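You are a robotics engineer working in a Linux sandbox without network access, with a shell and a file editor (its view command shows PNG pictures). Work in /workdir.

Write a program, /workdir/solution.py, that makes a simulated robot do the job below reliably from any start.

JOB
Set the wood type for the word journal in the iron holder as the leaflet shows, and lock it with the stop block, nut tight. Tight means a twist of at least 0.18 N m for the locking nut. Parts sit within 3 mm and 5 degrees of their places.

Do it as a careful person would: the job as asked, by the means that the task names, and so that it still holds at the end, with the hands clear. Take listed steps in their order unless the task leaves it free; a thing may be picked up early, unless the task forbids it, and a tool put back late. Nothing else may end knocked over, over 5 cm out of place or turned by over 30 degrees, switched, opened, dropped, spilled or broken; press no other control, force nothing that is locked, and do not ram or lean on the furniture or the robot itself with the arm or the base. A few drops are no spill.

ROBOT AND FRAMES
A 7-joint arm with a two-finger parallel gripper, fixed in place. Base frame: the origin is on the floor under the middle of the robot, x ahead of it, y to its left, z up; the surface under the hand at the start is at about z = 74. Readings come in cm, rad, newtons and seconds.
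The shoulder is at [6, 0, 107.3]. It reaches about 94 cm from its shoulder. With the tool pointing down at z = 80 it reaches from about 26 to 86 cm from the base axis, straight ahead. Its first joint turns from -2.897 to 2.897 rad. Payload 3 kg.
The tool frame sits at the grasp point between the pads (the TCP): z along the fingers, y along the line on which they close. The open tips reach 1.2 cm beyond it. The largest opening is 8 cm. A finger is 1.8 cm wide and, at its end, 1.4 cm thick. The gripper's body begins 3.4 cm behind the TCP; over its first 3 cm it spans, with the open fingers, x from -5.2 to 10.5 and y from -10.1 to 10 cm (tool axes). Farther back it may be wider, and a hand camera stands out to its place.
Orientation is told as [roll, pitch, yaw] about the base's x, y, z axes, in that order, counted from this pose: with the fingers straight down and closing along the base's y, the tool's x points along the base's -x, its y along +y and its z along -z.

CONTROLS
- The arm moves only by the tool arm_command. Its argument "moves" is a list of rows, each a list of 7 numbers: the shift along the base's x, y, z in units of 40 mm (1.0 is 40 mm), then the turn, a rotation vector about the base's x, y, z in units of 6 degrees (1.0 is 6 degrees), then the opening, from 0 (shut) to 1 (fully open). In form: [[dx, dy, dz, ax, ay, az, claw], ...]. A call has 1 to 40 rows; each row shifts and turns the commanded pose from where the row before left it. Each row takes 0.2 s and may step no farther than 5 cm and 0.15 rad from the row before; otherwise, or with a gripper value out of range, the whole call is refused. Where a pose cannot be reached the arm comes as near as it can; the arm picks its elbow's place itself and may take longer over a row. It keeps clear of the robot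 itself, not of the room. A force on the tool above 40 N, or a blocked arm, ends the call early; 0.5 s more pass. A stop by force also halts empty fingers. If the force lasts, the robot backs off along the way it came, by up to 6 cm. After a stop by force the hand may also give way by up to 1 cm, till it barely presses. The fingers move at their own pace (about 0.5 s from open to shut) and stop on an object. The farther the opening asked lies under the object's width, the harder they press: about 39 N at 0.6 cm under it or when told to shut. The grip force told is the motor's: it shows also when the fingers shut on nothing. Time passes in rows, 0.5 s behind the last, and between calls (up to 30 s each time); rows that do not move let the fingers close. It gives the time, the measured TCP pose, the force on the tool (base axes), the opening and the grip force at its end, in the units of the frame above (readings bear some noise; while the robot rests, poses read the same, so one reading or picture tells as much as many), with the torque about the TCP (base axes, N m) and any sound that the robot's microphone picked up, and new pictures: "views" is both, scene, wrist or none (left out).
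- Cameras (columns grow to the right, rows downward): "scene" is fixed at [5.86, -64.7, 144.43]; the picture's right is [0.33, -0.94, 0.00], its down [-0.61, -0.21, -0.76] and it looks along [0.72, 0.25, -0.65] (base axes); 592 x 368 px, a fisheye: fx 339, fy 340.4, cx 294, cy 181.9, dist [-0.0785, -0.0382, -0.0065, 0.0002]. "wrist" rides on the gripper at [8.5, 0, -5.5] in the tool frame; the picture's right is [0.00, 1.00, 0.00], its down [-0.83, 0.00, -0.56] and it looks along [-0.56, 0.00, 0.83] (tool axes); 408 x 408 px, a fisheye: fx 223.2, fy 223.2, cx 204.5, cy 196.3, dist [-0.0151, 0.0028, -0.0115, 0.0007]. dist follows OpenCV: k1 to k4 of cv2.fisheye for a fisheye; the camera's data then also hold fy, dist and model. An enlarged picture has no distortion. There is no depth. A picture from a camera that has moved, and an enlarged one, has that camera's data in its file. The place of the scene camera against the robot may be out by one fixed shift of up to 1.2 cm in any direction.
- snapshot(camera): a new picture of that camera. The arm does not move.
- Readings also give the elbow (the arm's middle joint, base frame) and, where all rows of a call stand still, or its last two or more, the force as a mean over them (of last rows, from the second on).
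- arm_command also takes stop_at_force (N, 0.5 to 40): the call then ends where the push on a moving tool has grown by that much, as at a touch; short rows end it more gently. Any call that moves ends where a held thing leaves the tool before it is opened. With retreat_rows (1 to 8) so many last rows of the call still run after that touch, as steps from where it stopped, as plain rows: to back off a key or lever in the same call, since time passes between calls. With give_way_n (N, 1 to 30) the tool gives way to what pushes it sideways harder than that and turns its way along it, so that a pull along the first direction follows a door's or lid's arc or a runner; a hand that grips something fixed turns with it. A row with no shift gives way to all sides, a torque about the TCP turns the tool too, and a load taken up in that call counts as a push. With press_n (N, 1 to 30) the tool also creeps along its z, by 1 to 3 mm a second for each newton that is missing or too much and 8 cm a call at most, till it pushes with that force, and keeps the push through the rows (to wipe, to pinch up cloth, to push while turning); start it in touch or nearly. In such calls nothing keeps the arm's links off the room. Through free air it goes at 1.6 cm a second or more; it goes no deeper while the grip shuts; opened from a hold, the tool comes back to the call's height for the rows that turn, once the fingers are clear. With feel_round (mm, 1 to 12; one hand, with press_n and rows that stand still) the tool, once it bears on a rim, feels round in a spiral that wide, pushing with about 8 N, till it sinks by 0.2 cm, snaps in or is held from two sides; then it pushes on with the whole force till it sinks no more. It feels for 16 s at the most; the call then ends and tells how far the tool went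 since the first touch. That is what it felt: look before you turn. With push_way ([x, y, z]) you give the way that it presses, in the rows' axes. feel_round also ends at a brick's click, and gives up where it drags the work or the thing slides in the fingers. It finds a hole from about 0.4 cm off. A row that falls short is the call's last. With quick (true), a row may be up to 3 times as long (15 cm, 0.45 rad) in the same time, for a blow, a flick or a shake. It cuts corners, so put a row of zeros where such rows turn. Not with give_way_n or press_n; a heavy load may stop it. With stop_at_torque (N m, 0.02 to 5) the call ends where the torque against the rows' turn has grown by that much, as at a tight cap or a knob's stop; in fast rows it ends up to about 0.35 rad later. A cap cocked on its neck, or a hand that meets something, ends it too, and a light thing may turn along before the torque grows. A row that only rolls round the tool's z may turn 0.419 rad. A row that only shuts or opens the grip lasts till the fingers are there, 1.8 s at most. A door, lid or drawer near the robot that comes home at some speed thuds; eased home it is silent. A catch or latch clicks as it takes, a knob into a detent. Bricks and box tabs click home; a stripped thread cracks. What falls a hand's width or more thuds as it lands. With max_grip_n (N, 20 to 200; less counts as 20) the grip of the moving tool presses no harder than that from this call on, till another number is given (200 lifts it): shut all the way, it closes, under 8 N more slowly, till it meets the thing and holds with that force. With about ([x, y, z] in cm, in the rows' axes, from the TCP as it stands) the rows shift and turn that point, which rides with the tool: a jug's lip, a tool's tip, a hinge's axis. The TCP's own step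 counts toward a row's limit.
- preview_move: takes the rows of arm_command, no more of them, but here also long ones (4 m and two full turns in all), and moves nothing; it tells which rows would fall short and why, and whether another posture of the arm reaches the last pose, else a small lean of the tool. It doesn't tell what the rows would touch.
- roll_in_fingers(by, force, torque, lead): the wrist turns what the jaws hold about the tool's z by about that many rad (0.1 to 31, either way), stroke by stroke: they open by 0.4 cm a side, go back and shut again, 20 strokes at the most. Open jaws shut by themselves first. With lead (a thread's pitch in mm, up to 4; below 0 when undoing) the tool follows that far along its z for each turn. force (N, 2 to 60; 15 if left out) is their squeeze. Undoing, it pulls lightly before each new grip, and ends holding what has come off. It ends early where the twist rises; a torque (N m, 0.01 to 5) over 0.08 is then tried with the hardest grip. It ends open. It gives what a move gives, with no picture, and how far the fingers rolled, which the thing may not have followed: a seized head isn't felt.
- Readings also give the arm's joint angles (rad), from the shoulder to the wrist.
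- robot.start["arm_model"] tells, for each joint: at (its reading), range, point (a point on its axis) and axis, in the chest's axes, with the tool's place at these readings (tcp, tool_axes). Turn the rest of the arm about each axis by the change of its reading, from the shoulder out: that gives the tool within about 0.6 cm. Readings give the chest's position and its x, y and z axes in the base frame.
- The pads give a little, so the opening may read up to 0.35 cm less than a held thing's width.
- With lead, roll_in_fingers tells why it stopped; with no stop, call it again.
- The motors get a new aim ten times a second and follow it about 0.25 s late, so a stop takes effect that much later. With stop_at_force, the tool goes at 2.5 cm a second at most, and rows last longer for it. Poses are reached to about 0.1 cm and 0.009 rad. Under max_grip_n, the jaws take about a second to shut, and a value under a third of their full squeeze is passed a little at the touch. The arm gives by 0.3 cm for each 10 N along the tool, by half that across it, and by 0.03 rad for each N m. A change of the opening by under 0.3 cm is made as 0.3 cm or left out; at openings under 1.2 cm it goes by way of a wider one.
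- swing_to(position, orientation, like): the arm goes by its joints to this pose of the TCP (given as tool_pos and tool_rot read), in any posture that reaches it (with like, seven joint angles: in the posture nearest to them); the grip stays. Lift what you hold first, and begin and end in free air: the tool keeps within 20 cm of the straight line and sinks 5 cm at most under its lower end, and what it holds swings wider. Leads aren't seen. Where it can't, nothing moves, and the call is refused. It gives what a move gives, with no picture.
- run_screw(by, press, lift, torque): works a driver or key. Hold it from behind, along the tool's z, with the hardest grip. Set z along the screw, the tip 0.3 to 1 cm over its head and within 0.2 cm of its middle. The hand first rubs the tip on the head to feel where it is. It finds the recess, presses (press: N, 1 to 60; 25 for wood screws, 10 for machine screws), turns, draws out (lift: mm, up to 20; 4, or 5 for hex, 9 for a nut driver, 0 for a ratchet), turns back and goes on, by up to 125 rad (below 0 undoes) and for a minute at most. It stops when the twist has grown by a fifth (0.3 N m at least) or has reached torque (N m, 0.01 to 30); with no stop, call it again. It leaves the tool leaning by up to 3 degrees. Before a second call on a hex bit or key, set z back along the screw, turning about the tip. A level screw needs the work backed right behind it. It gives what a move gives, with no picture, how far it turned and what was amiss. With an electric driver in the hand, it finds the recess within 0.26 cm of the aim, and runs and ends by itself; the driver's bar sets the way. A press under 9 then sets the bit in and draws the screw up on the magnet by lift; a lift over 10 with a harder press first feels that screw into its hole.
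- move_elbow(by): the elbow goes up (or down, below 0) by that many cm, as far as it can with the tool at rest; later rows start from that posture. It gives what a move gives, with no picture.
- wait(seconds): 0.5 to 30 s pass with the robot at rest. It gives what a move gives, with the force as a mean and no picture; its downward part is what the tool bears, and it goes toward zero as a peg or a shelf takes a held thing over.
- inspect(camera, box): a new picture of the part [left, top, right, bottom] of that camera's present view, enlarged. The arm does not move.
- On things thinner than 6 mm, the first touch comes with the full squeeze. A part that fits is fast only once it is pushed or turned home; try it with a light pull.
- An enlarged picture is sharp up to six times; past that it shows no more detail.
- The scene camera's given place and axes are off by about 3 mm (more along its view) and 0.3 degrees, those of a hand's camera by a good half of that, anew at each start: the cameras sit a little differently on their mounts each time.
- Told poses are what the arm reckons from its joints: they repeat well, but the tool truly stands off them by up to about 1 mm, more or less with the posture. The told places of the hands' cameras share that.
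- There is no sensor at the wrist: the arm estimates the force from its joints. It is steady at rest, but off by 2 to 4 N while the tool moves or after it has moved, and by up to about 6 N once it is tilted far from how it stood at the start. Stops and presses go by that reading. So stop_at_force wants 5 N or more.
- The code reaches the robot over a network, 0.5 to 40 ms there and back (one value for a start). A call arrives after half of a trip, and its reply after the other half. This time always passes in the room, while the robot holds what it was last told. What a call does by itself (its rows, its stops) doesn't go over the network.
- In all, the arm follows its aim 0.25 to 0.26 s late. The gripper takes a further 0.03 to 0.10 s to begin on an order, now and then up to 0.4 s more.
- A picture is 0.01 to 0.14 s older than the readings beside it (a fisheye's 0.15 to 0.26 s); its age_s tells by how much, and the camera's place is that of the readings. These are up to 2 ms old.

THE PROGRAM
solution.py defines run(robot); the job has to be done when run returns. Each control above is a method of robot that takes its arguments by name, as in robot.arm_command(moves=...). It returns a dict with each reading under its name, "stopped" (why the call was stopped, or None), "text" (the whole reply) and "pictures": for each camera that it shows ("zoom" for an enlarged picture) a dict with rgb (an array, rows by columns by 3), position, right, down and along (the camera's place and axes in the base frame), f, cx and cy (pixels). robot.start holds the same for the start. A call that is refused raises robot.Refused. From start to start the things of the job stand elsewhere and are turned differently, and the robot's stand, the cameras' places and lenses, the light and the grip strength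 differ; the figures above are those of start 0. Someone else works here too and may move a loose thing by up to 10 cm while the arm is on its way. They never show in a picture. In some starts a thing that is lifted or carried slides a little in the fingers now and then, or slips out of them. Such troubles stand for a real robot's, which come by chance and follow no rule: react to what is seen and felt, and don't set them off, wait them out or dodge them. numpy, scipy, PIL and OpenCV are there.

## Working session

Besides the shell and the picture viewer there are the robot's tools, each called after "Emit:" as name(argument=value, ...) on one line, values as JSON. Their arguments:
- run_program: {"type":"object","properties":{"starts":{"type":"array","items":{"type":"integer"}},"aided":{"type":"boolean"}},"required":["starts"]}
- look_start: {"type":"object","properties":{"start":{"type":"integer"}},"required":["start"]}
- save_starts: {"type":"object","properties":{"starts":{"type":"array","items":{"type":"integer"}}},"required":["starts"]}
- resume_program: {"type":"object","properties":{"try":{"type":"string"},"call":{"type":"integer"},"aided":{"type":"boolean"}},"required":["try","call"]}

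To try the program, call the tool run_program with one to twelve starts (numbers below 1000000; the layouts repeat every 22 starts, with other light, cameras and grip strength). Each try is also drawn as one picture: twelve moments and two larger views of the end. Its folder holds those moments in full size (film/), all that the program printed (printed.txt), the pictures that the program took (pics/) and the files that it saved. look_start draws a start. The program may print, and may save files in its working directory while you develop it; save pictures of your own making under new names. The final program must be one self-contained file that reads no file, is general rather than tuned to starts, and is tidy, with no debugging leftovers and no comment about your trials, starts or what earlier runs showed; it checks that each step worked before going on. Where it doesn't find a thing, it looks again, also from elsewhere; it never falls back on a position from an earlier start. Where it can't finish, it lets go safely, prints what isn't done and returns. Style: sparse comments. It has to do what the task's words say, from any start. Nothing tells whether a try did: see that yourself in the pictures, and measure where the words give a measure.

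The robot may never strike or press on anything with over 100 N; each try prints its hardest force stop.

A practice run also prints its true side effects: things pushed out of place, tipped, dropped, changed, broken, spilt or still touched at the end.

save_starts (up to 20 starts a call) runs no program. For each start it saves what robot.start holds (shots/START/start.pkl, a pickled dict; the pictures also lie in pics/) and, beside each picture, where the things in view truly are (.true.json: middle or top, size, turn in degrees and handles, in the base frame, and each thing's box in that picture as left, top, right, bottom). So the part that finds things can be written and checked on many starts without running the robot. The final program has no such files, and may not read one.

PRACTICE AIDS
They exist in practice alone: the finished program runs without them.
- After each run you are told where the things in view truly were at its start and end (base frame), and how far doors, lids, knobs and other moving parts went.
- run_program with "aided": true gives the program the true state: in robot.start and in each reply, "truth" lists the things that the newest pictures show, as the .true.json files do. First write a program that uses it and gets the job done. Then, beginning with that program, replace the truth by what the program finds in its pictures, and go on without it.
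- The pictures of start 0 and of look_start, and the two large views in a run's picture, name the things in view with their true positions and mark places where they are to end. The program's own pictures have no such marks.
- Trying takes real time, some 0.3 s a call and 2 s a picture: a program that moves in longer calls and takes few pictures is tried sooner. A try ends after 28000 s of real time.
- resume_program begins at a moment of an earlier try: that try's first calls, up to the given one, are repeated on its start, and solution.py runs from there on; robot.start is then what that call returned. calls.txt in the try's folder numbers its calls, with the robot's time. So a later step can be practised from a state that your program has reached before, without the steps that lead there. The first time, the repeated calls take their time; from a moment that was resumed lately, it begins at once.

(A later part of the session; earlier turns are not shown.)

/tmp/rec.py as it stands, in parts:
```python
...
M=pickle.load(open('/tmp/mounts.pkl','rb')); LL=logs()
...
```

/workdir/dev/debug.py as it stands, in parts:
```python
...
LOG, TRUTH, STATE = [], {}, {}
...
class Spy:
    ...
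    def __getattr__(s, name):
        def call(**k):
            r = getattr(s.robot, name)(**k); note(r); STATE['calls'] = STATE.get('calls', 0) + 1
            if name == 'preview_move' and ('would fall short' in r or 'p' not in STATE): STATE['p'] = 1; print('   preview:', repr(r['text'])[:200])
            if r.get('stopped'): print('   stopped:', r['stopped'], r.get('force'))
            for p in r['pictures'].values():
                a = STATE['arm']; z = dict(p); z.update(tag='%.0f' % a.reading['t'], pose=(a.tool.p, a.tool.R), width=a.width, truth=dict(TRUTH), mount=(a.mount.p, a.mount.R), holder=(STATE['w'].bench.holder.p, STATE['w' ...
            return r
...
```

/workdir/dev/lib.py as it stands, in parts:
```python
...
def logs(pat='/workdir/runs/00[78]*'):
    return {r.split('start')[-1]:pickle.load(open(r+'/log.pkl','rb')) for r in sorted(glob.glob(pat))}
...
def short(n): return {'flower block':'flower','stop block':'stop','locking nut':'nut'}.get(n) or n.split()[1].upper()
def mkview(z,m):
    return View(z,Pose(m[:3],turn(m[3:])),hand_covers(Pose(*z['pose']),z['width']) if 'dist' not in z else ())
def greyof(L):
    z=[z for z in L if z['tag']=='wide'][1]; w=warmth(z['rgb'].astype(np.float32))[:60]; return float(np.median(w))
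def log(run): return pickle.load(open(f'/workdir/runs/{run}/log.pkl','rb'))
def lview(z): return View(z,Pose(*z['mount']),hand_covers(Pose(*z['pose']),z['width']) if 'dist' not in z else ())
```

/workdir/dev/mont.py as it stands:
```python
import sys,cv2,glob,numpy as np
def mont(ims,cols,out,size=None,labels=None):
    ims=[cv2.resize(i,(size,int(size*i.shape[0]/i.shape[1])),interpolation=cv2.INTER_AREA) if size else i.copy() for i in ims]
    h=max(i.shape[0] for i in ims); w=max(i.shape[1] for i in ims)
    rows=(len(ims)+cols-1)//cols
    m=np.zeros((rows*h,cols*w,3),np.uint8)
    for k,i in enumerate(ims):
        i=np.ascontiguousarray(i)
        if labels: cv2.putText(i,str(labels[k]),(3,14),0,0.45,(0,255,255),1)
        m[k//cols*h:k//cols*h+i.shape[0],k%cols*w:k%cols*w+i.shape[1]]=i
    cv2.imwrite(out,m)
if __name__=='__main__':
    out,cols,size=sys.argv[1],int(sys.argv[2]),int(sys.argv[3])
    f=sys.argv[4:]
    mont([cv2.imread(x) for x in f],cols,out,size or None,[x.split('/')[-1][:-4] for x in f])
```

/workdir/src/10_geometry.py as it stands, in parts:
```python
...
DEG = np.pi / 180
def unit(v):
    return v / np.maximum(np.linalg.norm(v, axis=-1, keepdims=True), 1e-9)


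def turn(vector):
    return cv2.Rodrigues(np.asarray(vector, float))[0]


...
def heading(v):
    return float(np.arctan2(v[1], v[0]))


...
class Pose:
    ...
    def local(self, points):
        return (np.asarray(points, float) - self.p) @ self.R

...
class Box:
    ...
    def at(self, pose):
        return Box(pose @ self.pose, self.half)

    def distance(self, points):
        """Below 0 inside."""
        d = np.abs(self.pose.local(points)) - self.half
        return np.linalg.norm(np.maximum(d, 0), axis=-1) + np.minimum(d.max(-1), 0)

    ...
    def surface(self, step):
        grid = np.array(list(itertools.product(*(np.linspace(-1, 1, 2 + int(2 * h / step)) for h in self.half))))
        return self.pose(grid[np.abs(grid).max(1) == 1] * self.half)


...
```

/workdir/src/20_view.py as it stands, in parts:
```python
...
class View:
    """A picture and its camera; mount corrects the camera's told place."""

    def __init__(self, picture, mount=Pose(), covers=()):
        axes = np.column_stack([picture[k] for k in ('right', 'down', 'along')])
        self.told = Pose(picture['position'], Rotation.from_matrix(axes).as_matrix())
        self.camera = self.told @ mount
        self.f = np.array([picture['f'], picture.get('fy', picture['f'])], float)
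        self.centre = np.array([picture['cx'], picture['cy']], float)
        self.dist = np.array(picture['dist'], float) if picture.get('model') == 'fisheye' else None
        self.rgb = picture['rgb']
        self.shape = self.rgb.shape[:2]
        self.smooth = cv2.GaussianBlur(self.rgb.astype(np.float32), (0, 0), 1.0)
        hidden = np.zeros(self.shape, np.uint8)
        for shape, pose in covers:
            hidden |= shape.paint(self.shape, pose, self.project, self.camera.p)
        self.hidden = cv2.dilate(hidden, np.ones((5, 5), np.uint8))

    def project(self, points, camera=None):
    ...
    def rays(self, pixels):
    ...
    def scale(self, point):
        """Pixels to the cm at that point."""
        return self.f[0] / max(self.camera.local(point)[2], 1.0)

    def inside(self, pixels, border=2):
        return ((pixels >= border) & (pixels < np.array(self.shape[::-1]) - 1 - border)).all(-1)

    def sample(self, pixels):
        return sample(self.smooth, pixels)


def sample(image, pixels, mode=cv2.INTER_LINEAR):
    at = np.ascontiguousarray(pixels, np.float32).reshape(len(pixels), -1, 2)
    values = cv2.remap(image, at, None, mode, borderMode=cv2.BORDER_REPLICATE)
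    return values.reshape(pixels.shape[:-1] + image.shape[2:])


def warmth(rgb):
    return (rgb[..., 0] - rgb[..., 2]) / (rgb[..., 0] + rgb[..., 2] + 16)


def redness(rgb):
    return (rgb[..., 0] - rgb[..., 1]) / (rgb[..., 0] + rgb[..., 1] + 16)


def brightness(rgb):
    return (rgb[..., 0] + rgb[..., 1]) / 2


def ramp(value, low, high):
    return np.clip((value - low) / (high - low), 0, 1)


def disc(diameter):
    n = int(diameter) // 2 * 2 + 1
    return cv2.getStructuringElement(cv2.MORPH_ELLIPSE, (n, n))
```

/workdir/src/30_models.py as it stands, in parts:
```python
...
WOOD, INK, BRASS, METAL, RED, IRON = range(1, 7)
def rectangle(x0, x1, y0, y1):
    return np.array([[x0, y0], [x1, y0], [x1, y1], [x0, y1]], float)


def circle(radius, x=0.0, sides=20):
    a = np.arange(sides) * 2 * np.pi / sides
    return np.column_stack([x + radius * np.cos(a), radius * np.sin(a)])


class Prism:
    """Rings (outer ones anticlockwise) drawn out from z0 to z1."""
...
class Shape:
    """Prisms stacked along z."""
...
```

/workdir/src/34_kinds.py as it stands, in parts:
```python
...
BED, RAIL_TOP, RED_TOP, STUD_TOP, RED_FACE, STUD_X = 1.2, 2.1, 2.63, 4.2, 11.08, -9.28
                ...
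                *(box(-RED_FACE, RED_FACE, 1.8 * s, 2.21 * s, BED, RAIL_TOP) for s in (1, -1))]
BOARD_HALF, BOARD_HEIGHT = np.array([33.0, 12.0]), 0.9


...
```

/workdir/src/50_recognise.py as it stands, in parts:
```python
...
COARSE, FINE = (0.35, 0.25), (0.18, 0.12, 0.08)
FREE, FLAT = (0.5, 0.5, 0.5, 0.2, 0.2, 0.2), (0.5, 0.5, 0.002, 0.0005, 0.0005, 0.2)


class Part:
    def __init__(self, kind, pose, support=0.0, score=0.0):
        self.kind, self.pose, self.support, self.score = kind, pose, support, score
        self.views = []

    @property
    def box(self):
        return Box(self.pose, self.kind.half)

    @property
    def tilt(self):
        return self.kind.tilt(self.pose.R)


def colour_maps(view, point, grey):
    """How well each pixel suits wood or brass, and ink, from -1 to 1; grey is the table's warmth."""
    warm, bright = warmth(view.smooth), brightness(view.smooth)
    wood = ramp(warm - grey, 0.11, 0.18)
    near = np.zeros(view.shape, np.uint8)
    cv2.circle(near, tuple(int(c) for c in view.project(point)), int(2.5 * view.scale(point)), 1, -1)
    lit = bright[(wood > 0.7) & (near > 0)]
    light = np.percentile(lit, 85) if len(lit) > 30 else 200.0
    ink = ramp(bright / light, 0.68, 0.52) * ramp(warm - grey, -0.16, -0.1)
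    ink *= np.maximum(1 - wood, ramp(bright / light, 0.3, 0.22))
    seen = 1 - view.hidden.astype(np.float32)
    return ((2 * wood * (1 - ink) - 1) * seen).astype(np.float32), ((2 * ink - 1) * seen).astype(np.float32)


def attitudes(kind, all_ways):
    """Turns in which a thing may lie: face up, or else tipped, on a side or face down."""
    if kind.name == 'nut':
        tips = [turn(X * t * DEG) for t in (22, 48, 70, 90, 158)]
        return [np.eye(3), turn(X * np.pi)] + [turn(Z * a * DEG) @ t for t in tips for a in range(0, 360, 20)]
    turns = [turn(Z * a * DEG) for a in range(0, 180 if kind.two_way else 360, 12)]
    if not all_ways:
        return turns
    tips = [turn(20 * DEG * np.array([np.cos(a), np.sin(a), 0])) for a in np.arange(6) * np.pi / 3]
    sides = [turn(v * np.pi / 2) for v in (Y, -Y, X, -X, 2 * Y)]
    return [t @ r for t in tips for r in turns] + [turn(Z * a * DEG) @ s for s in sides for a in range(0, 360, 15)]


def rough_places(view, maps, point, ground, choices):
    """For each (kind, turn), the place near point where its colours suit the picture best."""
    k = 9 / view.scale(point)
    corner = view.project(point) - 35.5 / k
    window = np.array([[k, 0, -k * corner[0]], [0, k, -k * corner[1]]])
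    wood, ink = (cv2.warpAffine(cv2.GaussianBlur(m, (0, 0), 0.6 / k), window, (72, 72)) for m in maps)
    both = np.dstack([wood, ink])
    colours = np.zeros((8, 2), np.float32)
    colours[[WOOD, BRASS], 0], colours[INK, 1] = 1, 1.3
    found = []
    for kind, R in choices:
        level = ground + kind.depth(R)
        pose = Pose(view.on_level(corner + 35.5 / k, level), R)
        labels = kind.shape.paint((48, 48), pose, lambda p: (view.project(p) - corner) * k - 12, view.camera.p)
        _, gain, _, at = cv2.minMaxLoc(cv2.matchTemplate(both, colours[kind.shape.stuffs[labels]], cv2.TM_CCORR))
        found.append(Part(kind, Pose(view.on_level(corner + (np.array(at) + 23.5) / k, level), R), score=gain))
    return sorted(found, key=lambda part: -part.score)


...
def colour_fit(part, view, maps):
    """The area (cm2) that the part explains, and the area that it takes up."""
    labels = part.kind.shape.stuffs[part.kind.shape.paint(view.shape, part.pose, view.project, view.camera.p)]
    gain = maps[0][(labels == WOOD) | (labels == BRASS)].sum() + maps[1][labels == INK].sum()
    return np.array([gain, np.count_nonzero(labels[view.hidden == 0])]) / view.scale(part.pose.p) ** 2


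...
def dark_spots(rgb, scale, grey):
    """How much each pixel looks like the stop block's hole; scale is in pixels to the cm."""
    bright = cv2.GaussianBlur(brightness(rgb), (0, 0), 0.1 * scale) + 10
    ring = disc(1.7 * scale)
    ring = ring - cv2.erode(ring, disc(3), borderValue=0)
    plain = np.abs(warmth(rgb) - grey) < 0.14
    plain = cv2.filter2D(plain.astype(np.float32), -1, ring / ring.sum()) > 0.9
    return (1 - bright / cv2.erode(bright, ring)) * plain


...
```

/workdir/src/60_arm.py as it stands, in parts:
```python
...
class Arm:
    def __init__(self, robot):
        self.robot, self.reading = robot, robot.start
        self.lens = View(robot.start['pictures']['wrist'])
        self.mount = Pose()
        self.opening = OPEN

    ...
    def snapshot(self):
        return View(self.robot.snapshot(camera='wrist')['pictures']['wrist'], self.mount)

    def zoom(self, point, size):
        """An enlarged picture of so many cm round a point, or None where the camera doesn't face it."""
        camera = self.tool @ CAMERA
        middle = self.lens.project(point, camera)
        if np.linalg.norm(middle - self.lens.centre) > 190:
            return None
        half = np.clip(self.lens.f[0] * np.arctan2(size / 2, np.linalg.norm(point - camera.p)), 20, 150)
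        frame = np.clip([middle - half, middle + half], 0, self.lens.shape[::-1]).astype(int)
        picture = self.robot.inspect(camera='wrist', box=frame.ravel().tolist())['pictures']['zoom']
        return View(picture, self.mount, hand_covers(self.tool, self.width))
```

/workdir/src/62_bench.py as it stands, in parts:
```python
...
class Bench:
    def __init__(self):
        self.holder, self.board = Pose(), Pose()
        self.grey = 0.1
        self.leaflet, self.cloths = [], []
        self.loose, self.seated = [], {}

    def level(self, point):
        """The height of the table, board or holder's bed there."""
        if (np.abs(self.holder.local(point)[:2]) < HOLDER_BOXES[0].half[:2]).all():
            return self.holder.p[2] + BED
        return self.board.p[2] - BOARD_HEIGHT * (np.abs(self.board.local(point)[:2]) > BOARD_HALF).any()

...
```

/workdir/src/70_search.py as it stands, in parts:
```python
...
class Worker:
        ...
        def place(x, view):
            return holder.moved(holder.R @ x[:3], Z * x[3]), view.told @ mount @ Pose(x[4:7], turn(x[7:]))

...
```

View /tmp/a.png

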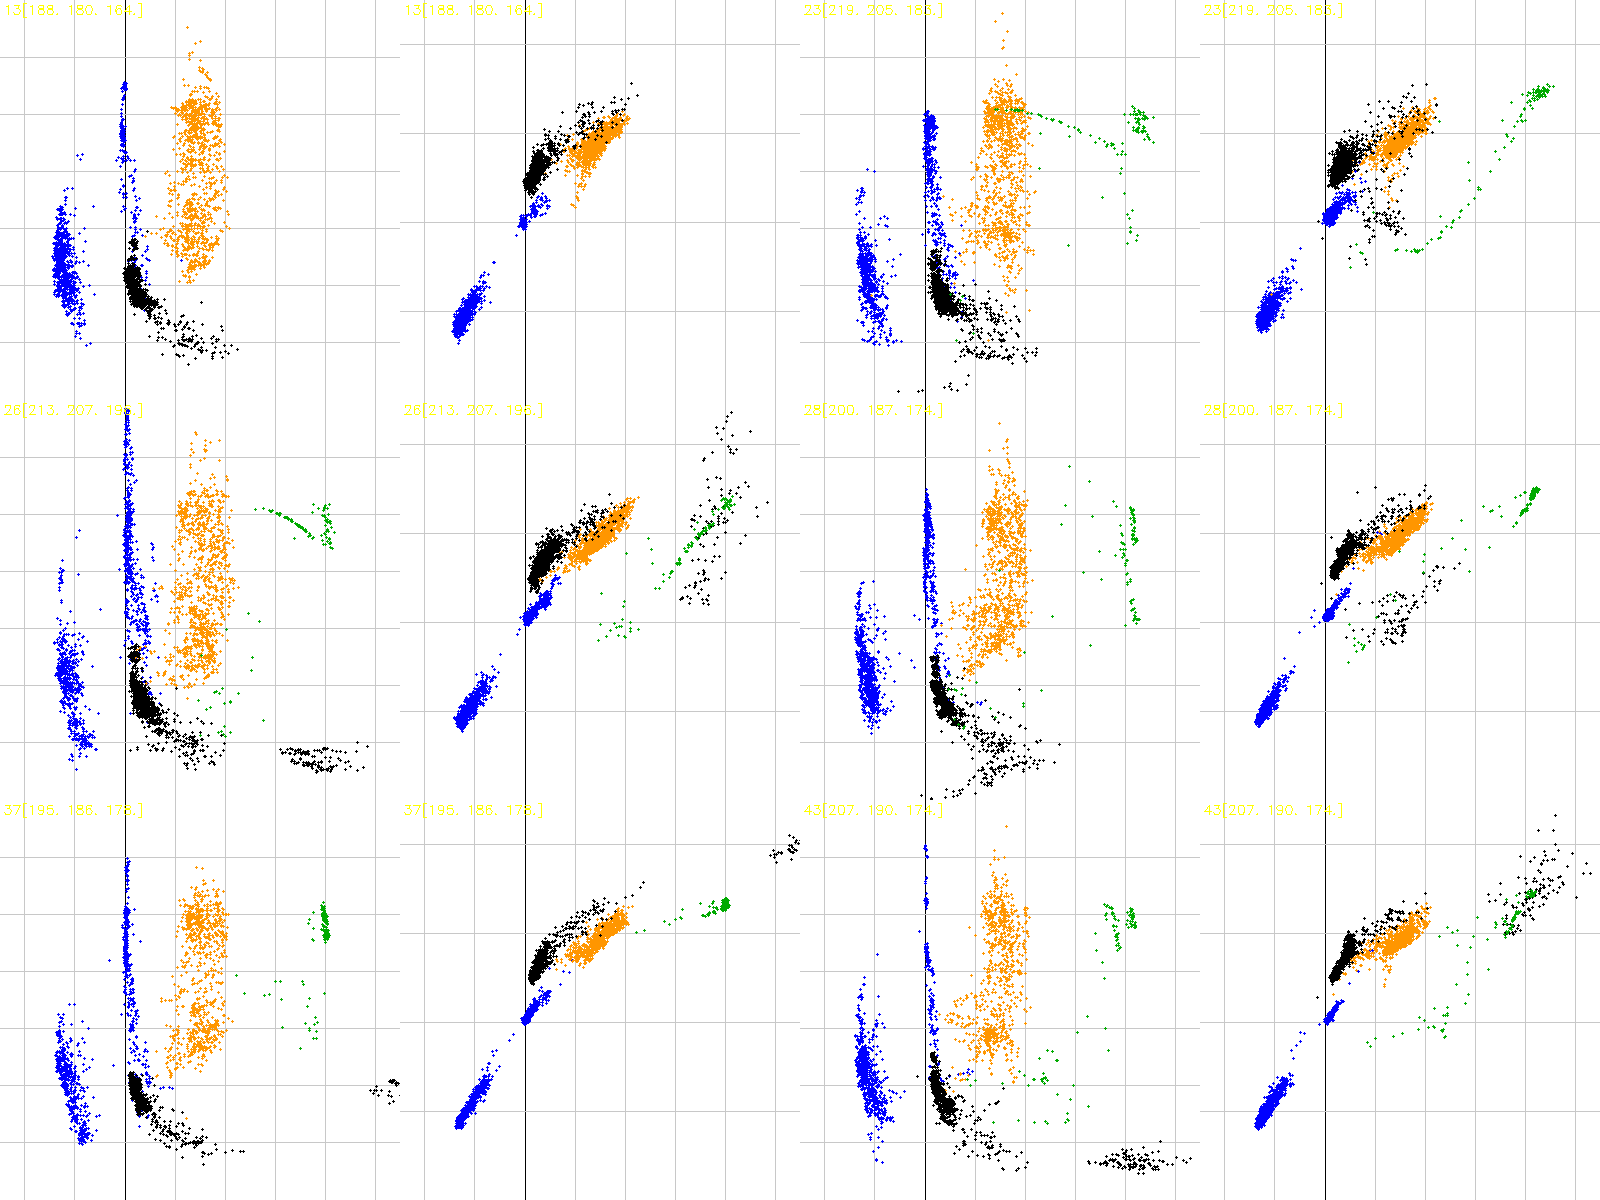

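```bash
cd /workdir; python3 - <<'EOF'
p='/workdir/src/20_view.py'; s=open(p).read()
s=s.replace('''mount corrects the camera's told place."""''','''mount corrects the camera's told place, gain its colour cast."""''')
s=s.replace("def __init__(self, picture, mount=Pose(), covers=()):","def __init__(self, picture, mount=Pose(), gain=1.0, covers=()):")
s=s.replace("cv2.GaussianBlur(self.rgb.astype(np.float32), (0, 0), 1.0)","cv2.GaussianBlur((self.rgb * gain).astype(np.float32), (0, 0), 1.0)")
s=s.replace('''def brightness(rgb):''','''def yellowness(rgb):
    return (rgb[..., 1] - rgb[..., 2]) / (rgb[..., 1] + rgb[..., 2] + 16)


def brightness(rgb):''')
open(p,'w').write(s)

p='/workdir/src/50_recognise.py'; s=open(p).read()
a=s.index("def colour_maps("); b=s.index("def attitudes(")
s=s[:a]+'''def colour_maps(view, point):
    """How well each pixel suits wood, ink and brass, from -1 to 1."""
    yellow, red, bright = yellowness(view.smooth), redness(view.smooth), brightness(view.smooth)
    warm = ramp(yellow, 0.05, 0.09)
    near = np.zeros(view.shape, np.uint8)
    cv2.circle(near, tuple(int(c) for c in view.project(point)), int(2.5 * view.scale(point)), 1, -1)
    lit = bright[(warm > 0.9) & (near > 0)]
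    bright = bright / (np.percentile(lit, 85) if len(lit) > 30 else 200.0)
    brass = warm * ramp(yellow - red, 0.1, 0.16)
    wood = warm * (1 - brass) * ramp(bright + 1.5 * yellow, 0.52, 0.66)
    ink = (1 - wood) * ramp(bright + yellow, 0.7, 0.56) * np.maximum(warm, ramp(red - 0.8 * yellow, 0.005, 0.03))
    return ((2 * np.dstack([wood, ink, brass]) - 1) * (view.hidden == 0)[..., None]).astype(np.float32)


'''+s[b:]
s=s.replace('''    wood, ink = (cv2.warpAffine(cv2.GaussianBlur(m, (0, 0), 0.6 / k), window, (72, 72)) for m in maps)
    both = np.dstack([wood, ink])
    colours = np.zeros((8, 2), np.float32)
    colours[[WOOD, BRASS], 0], colours[INK, 1] = 1, 1.3
''','''    small = cv2.warpAffine(cv2.GaussianBlur(maps, (0, 0), 0.6 / k), window, (72, 72))
''')
s=s.replace("cv2.matchTemplate(both, colours[kind.shape.stuffs[labels]], cv2.TM_CCORR)","cv2.matchTemplate(small, COLOURS[kind.shape.stuffs[labels]], cv2.TM_CCORR)")
s=s.replace("    gain = maps[0][(labels == WOOD) | (labels == BRASS)].sum() + maps[1][labels == INK].sum()\n","    gain = (maps * COLOURS[labels]).sum()\n")
s=s.replace("class Part:","COLOURS = np.eye(IRON + 1, dtype=np.float32)[:, [WOOD, INK, BRASS]]\n\n\nclass Part:").replace("0.0005, 0.2)\n\n\nCOLOURS","0.0005, 0.2)\nCOLOURS")
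s=s.replace(", grey, ",", ").replace(", grey)",")")
s=s.replace("np.abs(warmth(rgb) - grey) < 0.14","np.abs(warmth(rgb)) < 0.14")
s=s.replace("(colour_maps(views[0], point)[0] > 0.5).sum()","(colour_maps(views[0], point)[..., ::2] > 0.5).sum()")
open(p,'w').write(s)

p='/workdir/src/60_arm.py'; s=open(p).read()
s=s.replace("self.mount = Pose()\n","self.mount, self.gain = Pose(), 1.0\n").replace("['wrist'], self.mount)","['wrist'], self.mount, self.gain)").replace("View(picture, self.mount, hand","View(picture, self.mount, self.gain, hand")
open(p,'w').write(s)
p='/workdir/src/62_bench.py'; s=open(p).read()
s=s.replace("        self.grey = 0.1\n","")
open(p,'w').write(s)
p='/workdir/dev/debug.py'; s=open(p).read()
s=s.replace("grey=STATE['w'].bench.grey","gain=a.gain")
open(p,'w').write(s)
p='/workdir/dev/lib.py'; s=open(p).read()
s=s.replace("def mkview(z,m):\n    return View(z,Pose(m[:3],turn(m[3:])),","def mkview(z,m,gain=1.0):\n    return View(z,Pose(m[:3],turn(m[3:])),gain,")
s=s.replace("def greyof(L):\n    z=[z for z in L if z['tag']=='wide'][1]; w=warmth(z['rgb'].astype(np.float32))[:60]; return float(np.median(w))","def gainof(L):\n    z=[z for z in L if z['tag']=='wide'][1]; g=np.median(z['rgb'][:60].reshape(-1,3).astype(float),0); return g.mean()/g")
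s=s.replace("Pose(*z['mount']),hand","Pose(*z['mount']),z.get('gain',1.0),hand")
open(p,'w').write(s)
s=open('/tmp/rec.py').read()
s=s.replace("grey=greyof(L)","gain=gainof(L)").replace("mkview(z,M[s][1])","mkview(z,M[s][1],gain)").replace(",grey,",",").replace("f'/tmp/{mode}.png'","f'/tmp/{mode}.png'").replace("or b.score<.7 or mg<.02","or b.score<.68 or mg<.008")
open('/workdir/dev/rec.py','w').write(s)
EOF
grep -n "grey" src/*; (OMP_NUM_THREADS=1 python3 dev/rec.py near > /tmp/near.txt 2>&1 &) ; OMP_NUM_THREADS=1 python3 dev/rec.py far > /tmp/far.txt 2>&1; sleep 20; cat /tmp/near.txt /tmp/far.txt
```

```text
16 nut T 48 -> nut sc 0.67 sup 0.61 mg 0.356 nut [ 0.43  0.08 -0.44] dy 0.0 dt 1.0
27 U T 90 -> N sc 0.91 sup 0.85 mg 0.000 U [-0.06 -0.07 -0.06] dy 0.0 dt -0.9
28 N T 90 -> O sc 0.83 sup 0.75 mg 0.059 R [-0.02  0.04 -0.1 ] dy 0.0 dt 1.9
28 nut T 0 -> nut sc 0.73 sup 0.76 mg 0.095 nut [ 0.07  0.04 -0.15] dy 0.0 dt 5.1
37 J T 90 -> J sc 0.67 sup 0.68 mg 0.050 J [0.11 0.06 0.09] dy 0.0 dt -2.3
42 R T 90 -> R sc 0.73 sup 0.80 mg 0.005 R [ 0.09  0.04 -0.07] dy 0.0 dt -0.1
124 median [ 0.84  0.84  0.02 -0.   -0.05  0.    0.44  1.01] p90abs [0.9  0.91 0.1  0.12 0.16 0.57 0.95 6.94] mean t 2.6507655785929773
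13 stop block NONE
16 nut T 48 -> nut sc 0.67 sup 0.82 mg 0.316 nut [ 0.28  0.12 -0.46] dy 0.0 dt -0.3
23 stop T 0 -> stop sc 0.90 sup 0.90 mg 0.236 stop [ 0.12  0.3  -0.52] dy 0.5 dt 0.9
23 nut T 0 -> nut sc 0.82 sup 0.80 mg 0.046 nut [ 0.23  0.15 -0.09] dy 0.0 dt 19.2
25 E T 0 -> E sc 0.64 sup 0.75 mg 0.114 L [-0.08 -0.19  0.12] dy 0.1 dt 0.6
26 E T 0 -> E sc 0.63 sup 0.75 mg 0.106 L [ 0.02 -0.02  0.08] dy 0.3 dt 1.4
27 U T 90 -> A sc 0.92 sup 0.91 mg 0.008 N [-0.17 -0.05  0.13] dy 0.0 dt -3.0
28 N T 90 -> O sc 0.82 sup 0.71 mg 0.051 L [-0.14 -0.1  -0.1 ] dy 0.0 dt 2.0
28 stop T 0 -> stop sc 0.90 sup 0.90 mg 0.073 stop [ 0.32  0.12 -0.65] dy 0.2 dt 0.9
28 E T 0 -> E sc 0.66 sup 0.76 mg 0.115 L [ 0.07  0.02 -0.17] dy 0.3 dt 0.9
33 J T 22 -> J sc 0.82 sup 0.78 mg 0.181 J [ 0.33  0.42 -0.63] dy -0.4 dt -0.3
37 O T 0 -> O sc 0.88 sup 0.85 mg 0.191 U [ 0.02 -0.14  0.46] dy 0.1 dt 0.6
42 R T 90 -> T sc 0.78 sup 0.75 mg 0.000 T [-0.47 -0.33  0.33] dy 0.0 dt 87.5
43 E T 0 -> E sc 0.64 sup 0.76 mg 0.111 L [ 0.09  0.13 -0.01] dy 0.3 dt 1.0
123 median [ 0.84  0.85 -0.03 -0.02  0.06  0.    0.58  0.95] p90abs [0.9  0.91 0.19 0.17 0.31 0.53 1.37 6.97] mean t 3.0415927588455074
```

```bash
cd /workdir; cat > src/55_survey.py <<'EOF'
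# ---------------------------------------------------------------- finding the board, the holder and the leaflet

class Plan:
    """A picture redrawn as from straight above, on the level of a point; scale is in pixels to the cm."""

    def __init__(self, view, middle, half, scale):
        self.corner, self.scale, self.eye = middle - [half, half, 0], scale, view.camera.p
        rows, columns = np.indices((int(2 * half * scale),) * 2) / scale
        self.points = self.corner + np.dstack([columns, rows, 0 * rows])
        self.pixels = view.project(self.points)
        self.seen = view.inside(self.pixels) & (sample(view.hidden, self.pixels, cv2.INTER_NEAREST) == 0)
        self.seen &= unit(self.points - self.eye) @ view.camera.R[:, 2] > 0.45
        self.rgb = view.sample(self.pixels)

    def behind(self, boxes, margin=0.0):
        """Where the boxes stand or hide the level."""
        image = np.zeros(self.seen.shape, np.uint8)
        for solid in boxes:
            way = Box(solid.pose, solid.half + margin).surface(1e3) - self.eye
            on_level = self.eye + way * (self.corner[2] - self.eye[2]) / np.minimum(way[:, 2:], -2.0)
            cv2.fillConvexPoly(image, cv2.convexHull(((on_level - self.corner)[:, :2] * self.scale).astype(np.int32)), 1)
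        return image > 0

    def opened(self, mask, diameter):
        return cv2.morphologyEx(mask.astype(np.uint8), cv2.MORPH_OPEN, disc(diameter * self.scale), borderValue=0) > 0

    def grown(self, mask, by):
        return cv2.dilate(mask.astype(np.uint8), disc(2 * by * self.scale)) > 0

    def patches(self, mask, least):
        """The connected patches of at least so many cm2, the largest first."""
        count, labels, stats, _ = cv2.connectedComponentsWithStats(mask.astype(np.uint8))
        areas = stats[:, cv2.CC_STAT_AREA] / self.scale ** 2
        return [labels == i for i in sorted(range(1, count), key=lambda i: -areas[i]) if areas[i] >= least]

    def outline(self, mask):
        """The least rectangle round a patch, as a flat box with its x along the longer side."""
        middle, size, angle = cv2.minAreaRect(self.points[mask][:, :2].astype(np.float32))
        yaw = (angle + 90 * (size[0] < size[1])) * DEG
        return Box(Pose((*middle, self.corner[2]), turn(Z * yaw)), (max(size) / 2, min(size) / 2, 0))


def blue_patches(view):
    plan = Plan(view, (TABLE + BOARD_HEIGHT) * Z, 110, 3)
    blue = (warmth(plan.rgb) < -0.07) & (brightness(plan.rgb) > 25) & plan.seen
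    return [plan.outline(patch) for patch in plan.patches(plan.opened(blue, 1), 15)]


def table_gain(view, board):
    """The factors that make the table beside the board grey."""
    plan = Plan(view, board.p - BOARD_HEIGHT * Z, 40, 2)
    off = Box(board, [*BOARD_HALF, 2]).distance(plan.points)
    beside = plan.seen & (off > 2) & (off < 9) & (board.local(plan.points)[..., 1] < 0)
    colours = plan.rgb[beside]
    colour = np.median(colours[brightness(colours) >= np.median(brightness(colours))], axis=0)
    return colour.mean() / colour


def rough_holder(view, board):
    """The holder's frame, from its red end and the rails that run from it; None if they don't show."""
    plan = Plan(view, board.p + RAIL_TOP * Z, 35, 6)
    on_board = Box(board, [*BOARD_HALF, 5]).distance(plan.points) < 0
    brass = cv2.GaussianBlur(ramp(yellowness(plan.rgb), 0.1, 0.3), (0, 0), 1.5)
    rails = np.array([[x, y, 0] for x in np.arange(-22, -1.5, 0.5) for y in (-2, 2)])
    best = (0.2, None)
    for patch in plan.patches((redness(plan.rgb) > 0.27) & on_board & plan.seen, 1.5):
        end = plan.points[patch].mean(0) - RAIL_TOP * Z
        for yaw in np.arange(360) * DEG:
            pose = Pose(end, turn(Z * yaw))
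            merit = sample(brass, (pose(rails) - plan.corner)[:, :2] * plan.scale).mean()
            if merit > best[0]:
                best = merit, pose @ Pose(-(RED_FACE + 0.5) * X)
    return best[1]


def leaflet_box(views, board):
    """The standing leaflet, from the marks on it that two pictures share; None if there are too few."""
    sift = cv2.SIFT_create(contrastThreshold=0.02)
    marks = [sift.detectAndCompute(cv2.cvtColor(v.rgb, cv2.COLOR_RGB2GRAY), (v.hidden == 0).astype(np.uint8))
             for v in views]
    if min(len(spots) for spots, _ in marks) < 20:
        return None
    pairs = cv2.BFMatcher(crossCheck=True).match(marks[0][1], marks[1][1])
    a = views[0].rays([marks[0][0][m.queryIdx].pt for m in pairs])
    b = views[1].rays([marks[1][0][m.trainIdx].pt for m in pairs])
    base, normal = views[1].camera.p - views[0].camera.p, np.cross(a, b)
    points = views[0].camera.p + a * ((np.cross(base, b) * normal).sum(1) / (normal ** 2 + 1e-9).sum(1))[:, None]
    points = board.local(points[np.abs(unit(normal) @ base) < 0.4])
    points = points[(points[:, 2] > 2.5) & (points[:, 1] > BOARD_HALF[1]) & (np.linalg.norm(points, axis=1) < 60)]
    if len(points) < 20:
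        return None
    terms = np.column_stack([np.ones(len(points)), points[:, 0], points[:, 2]])
    triples = np.random.default_rng(0).integers(len(points), size=(300, 3))
    planes = [np.linalg.lstsq(terms[t], points[t, 1], rcond=None)[0] for t in triples]
    plane = max(planes, key=lambda p: np.count_nonzero(np.abs(terms @ p - points[:, 1]) < 0.3))
    for _ in range(2):
        on = np.abs(terms @ plane - points[:, 1]) < 0.4
        plane = np.linalg.lstsq(terms[on], points[on, 1], rcond=None)[0]
    if np.count_nonzero(on) < 20:
        return None
    foot = Pose((0, plane[0] - BOARD_HEIGHT * plane[2], -BOARD_HEIGHT),
                turn(Z * np.arctan(plane[1])) @ turn(-X * np.arctan(plane[2])))
    left, right = np.percentile(foot.local(points[on])[:, 0], [1, 99])
    spare = max(LEAFLET_SIZE[0] - (right - left), 1.0)
    return box(left - spare, right + spare, -0.25, 14, 0, LEAFLET_SIZE[1]).at(board @ foot)


EOF
python3 - <<'EOF'
p='/workdir/src/34_kinds.py'; s=open(p).read()
s=s.replace("BOARD_HALF, BOARD_HEIGHT = np.array([33.0, 12.0]), 0.9\n","TABLE, BOARD_HALF, BOARD_HEIGHT, LEAFLET_SIZE = 74.0, np.array([33.0, 12.0]), 0.9, (42.0, 28.5)\nBOARD = Shape([Prism(IRON, [rectangle(-33, 33, -12, 12)], -0.01, 0, 1.0)])\n")
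open(p,'w').write(s)
EOF
cat > /tmp/front.py <<'EOF'
exec(open('/workdir/dev/lib.py').read())
import time
M=pickle.load(open('/tmp/mounts.pkl','rb'))
for s in range(24):
    st=pickle.load(open(f'/workdir/shots/{s}/start.pkl','rb')); B=blue_patches(View(st['pictures']['wrist']))
    print(s,[(b.pose.p[:2].round().tolist(),(2*b.half[:2]).round().tolist()) for b in B])
for s,L in logs().items():
    T=L[-1]['truth']; t0=time.time()
    v=View([z for z in L if z['tag']=='overview'][0]); B=blue_patches(v); b=B[0]; board=b.pose
    if board.R[:,1]@board.p<0: board=board@Pose(R=turn(Z*np.pi))
    g=table_gain(v,board); v=View([z for z in L if z['tag']=='overview'][0],gain=g); H=rough_holder(v,board)
    print(s,len(B),'board',(b.pose.p-T['blue project board']['centre'])[:2].round(1),(2*b.half[:2]).round(1),round(heading(board.R[:,0])/DEG,1),'gain',(g/gainof(L)).round(3),'holder',(H.p-T['iron type holder']['centre'])[:2].round(1),round(heading(H.R[:,0])/DEG,1))
    V=[mkview(z,M[s][1]) for z in L if z['tag']=='leaflet']
    if V and 'type leaflet' in T:
        t=T['type leaflet']; Lp=Pose(t['centre'],turn(Z*t['yaw']*DEG)); bx=leaflet_box(V,board)
        c=Lp.local(bx.pose(np.array([[-1,-1,-1],[1,-1,-1],[0,-1,1]])*bx.half+[0,.25,0]))
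        print('    leaflet',c.round(1).tolist(),round(time.time()-t0,1))
EOF
python3 /tmp/front.py
```

```text
0 [([59.0, 40.0], [32.0, 25.0])]
1 [([64.0, 3.0], [65.0, 24.0])]
2 [([64.0, 4.0], [65.0, 24.0])]
3 [([48.0, 50.0], [53.0, 24.0])]
4 [([64.0, 23.0], [56.0, 24.0])]
5 [([54.0, 44.0], [44.0, 23.0])]
6 [([64.0, 18.0], [65.0, 24.0])]
7 [([56.0, 42.0], [48.0, 23.0]), ([56.0, 54.0], [20.0, 8.0])]
8 [([64.0, 28.0], [65.0, 23.0])]
9 [([64.0, -7.0], [65.0, 23.0])]
10 [([64.0, -1.0], [65.0, 24.0])]
11 [([57.0, 41.0], [66.0, 24.0])]
12 [([64.0, 24.0], [57.0, 23.0])]
13 [([65.0, 18.0], [65.0, 24.0])]
14 [([62.0, 35.0], [41.0, 23.0])]
15 [([49.0, 48.0], [64.0, 23.0])]
16 [([46.0, 52.0], [65.0, 23.0])]
17 [([64.0, -2.0], [65.0, 23.0])]
18 [([64.0, -2.0], [65.0, 23.0])]
19 [([64.0, 18.0], [66.0, 24.0])]
20 [([69.0, 13.0], [65.0, 23.0])]
21 [([64.0, 18.0], [65.0, 24.0])]
22 [([47.0, 52.0], [66.0, 24.0])]
23 [([64.0, 4.0], [65.0, 23.0])]Traceback (most recent call last):
  File "/tmp/front.py", line 12, in <module>
    print(s,len(B),'board',(b.pose.p-T['blue project board']['centre'])[:2].round(1),(2*b.half[:2]).round(1),round(heading(board.R[:,0])/DEG,1),'gain',(g/gainof(L)).round(3),'holder',(H.p-T['iron type holder']['centre'])[:2].round(1),round(heading(H.R[:,0])/DEG,1))
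                                                                                                                                                                                        ^^^
AttributeError: 'NoneType' object has no attribute 'p'
```

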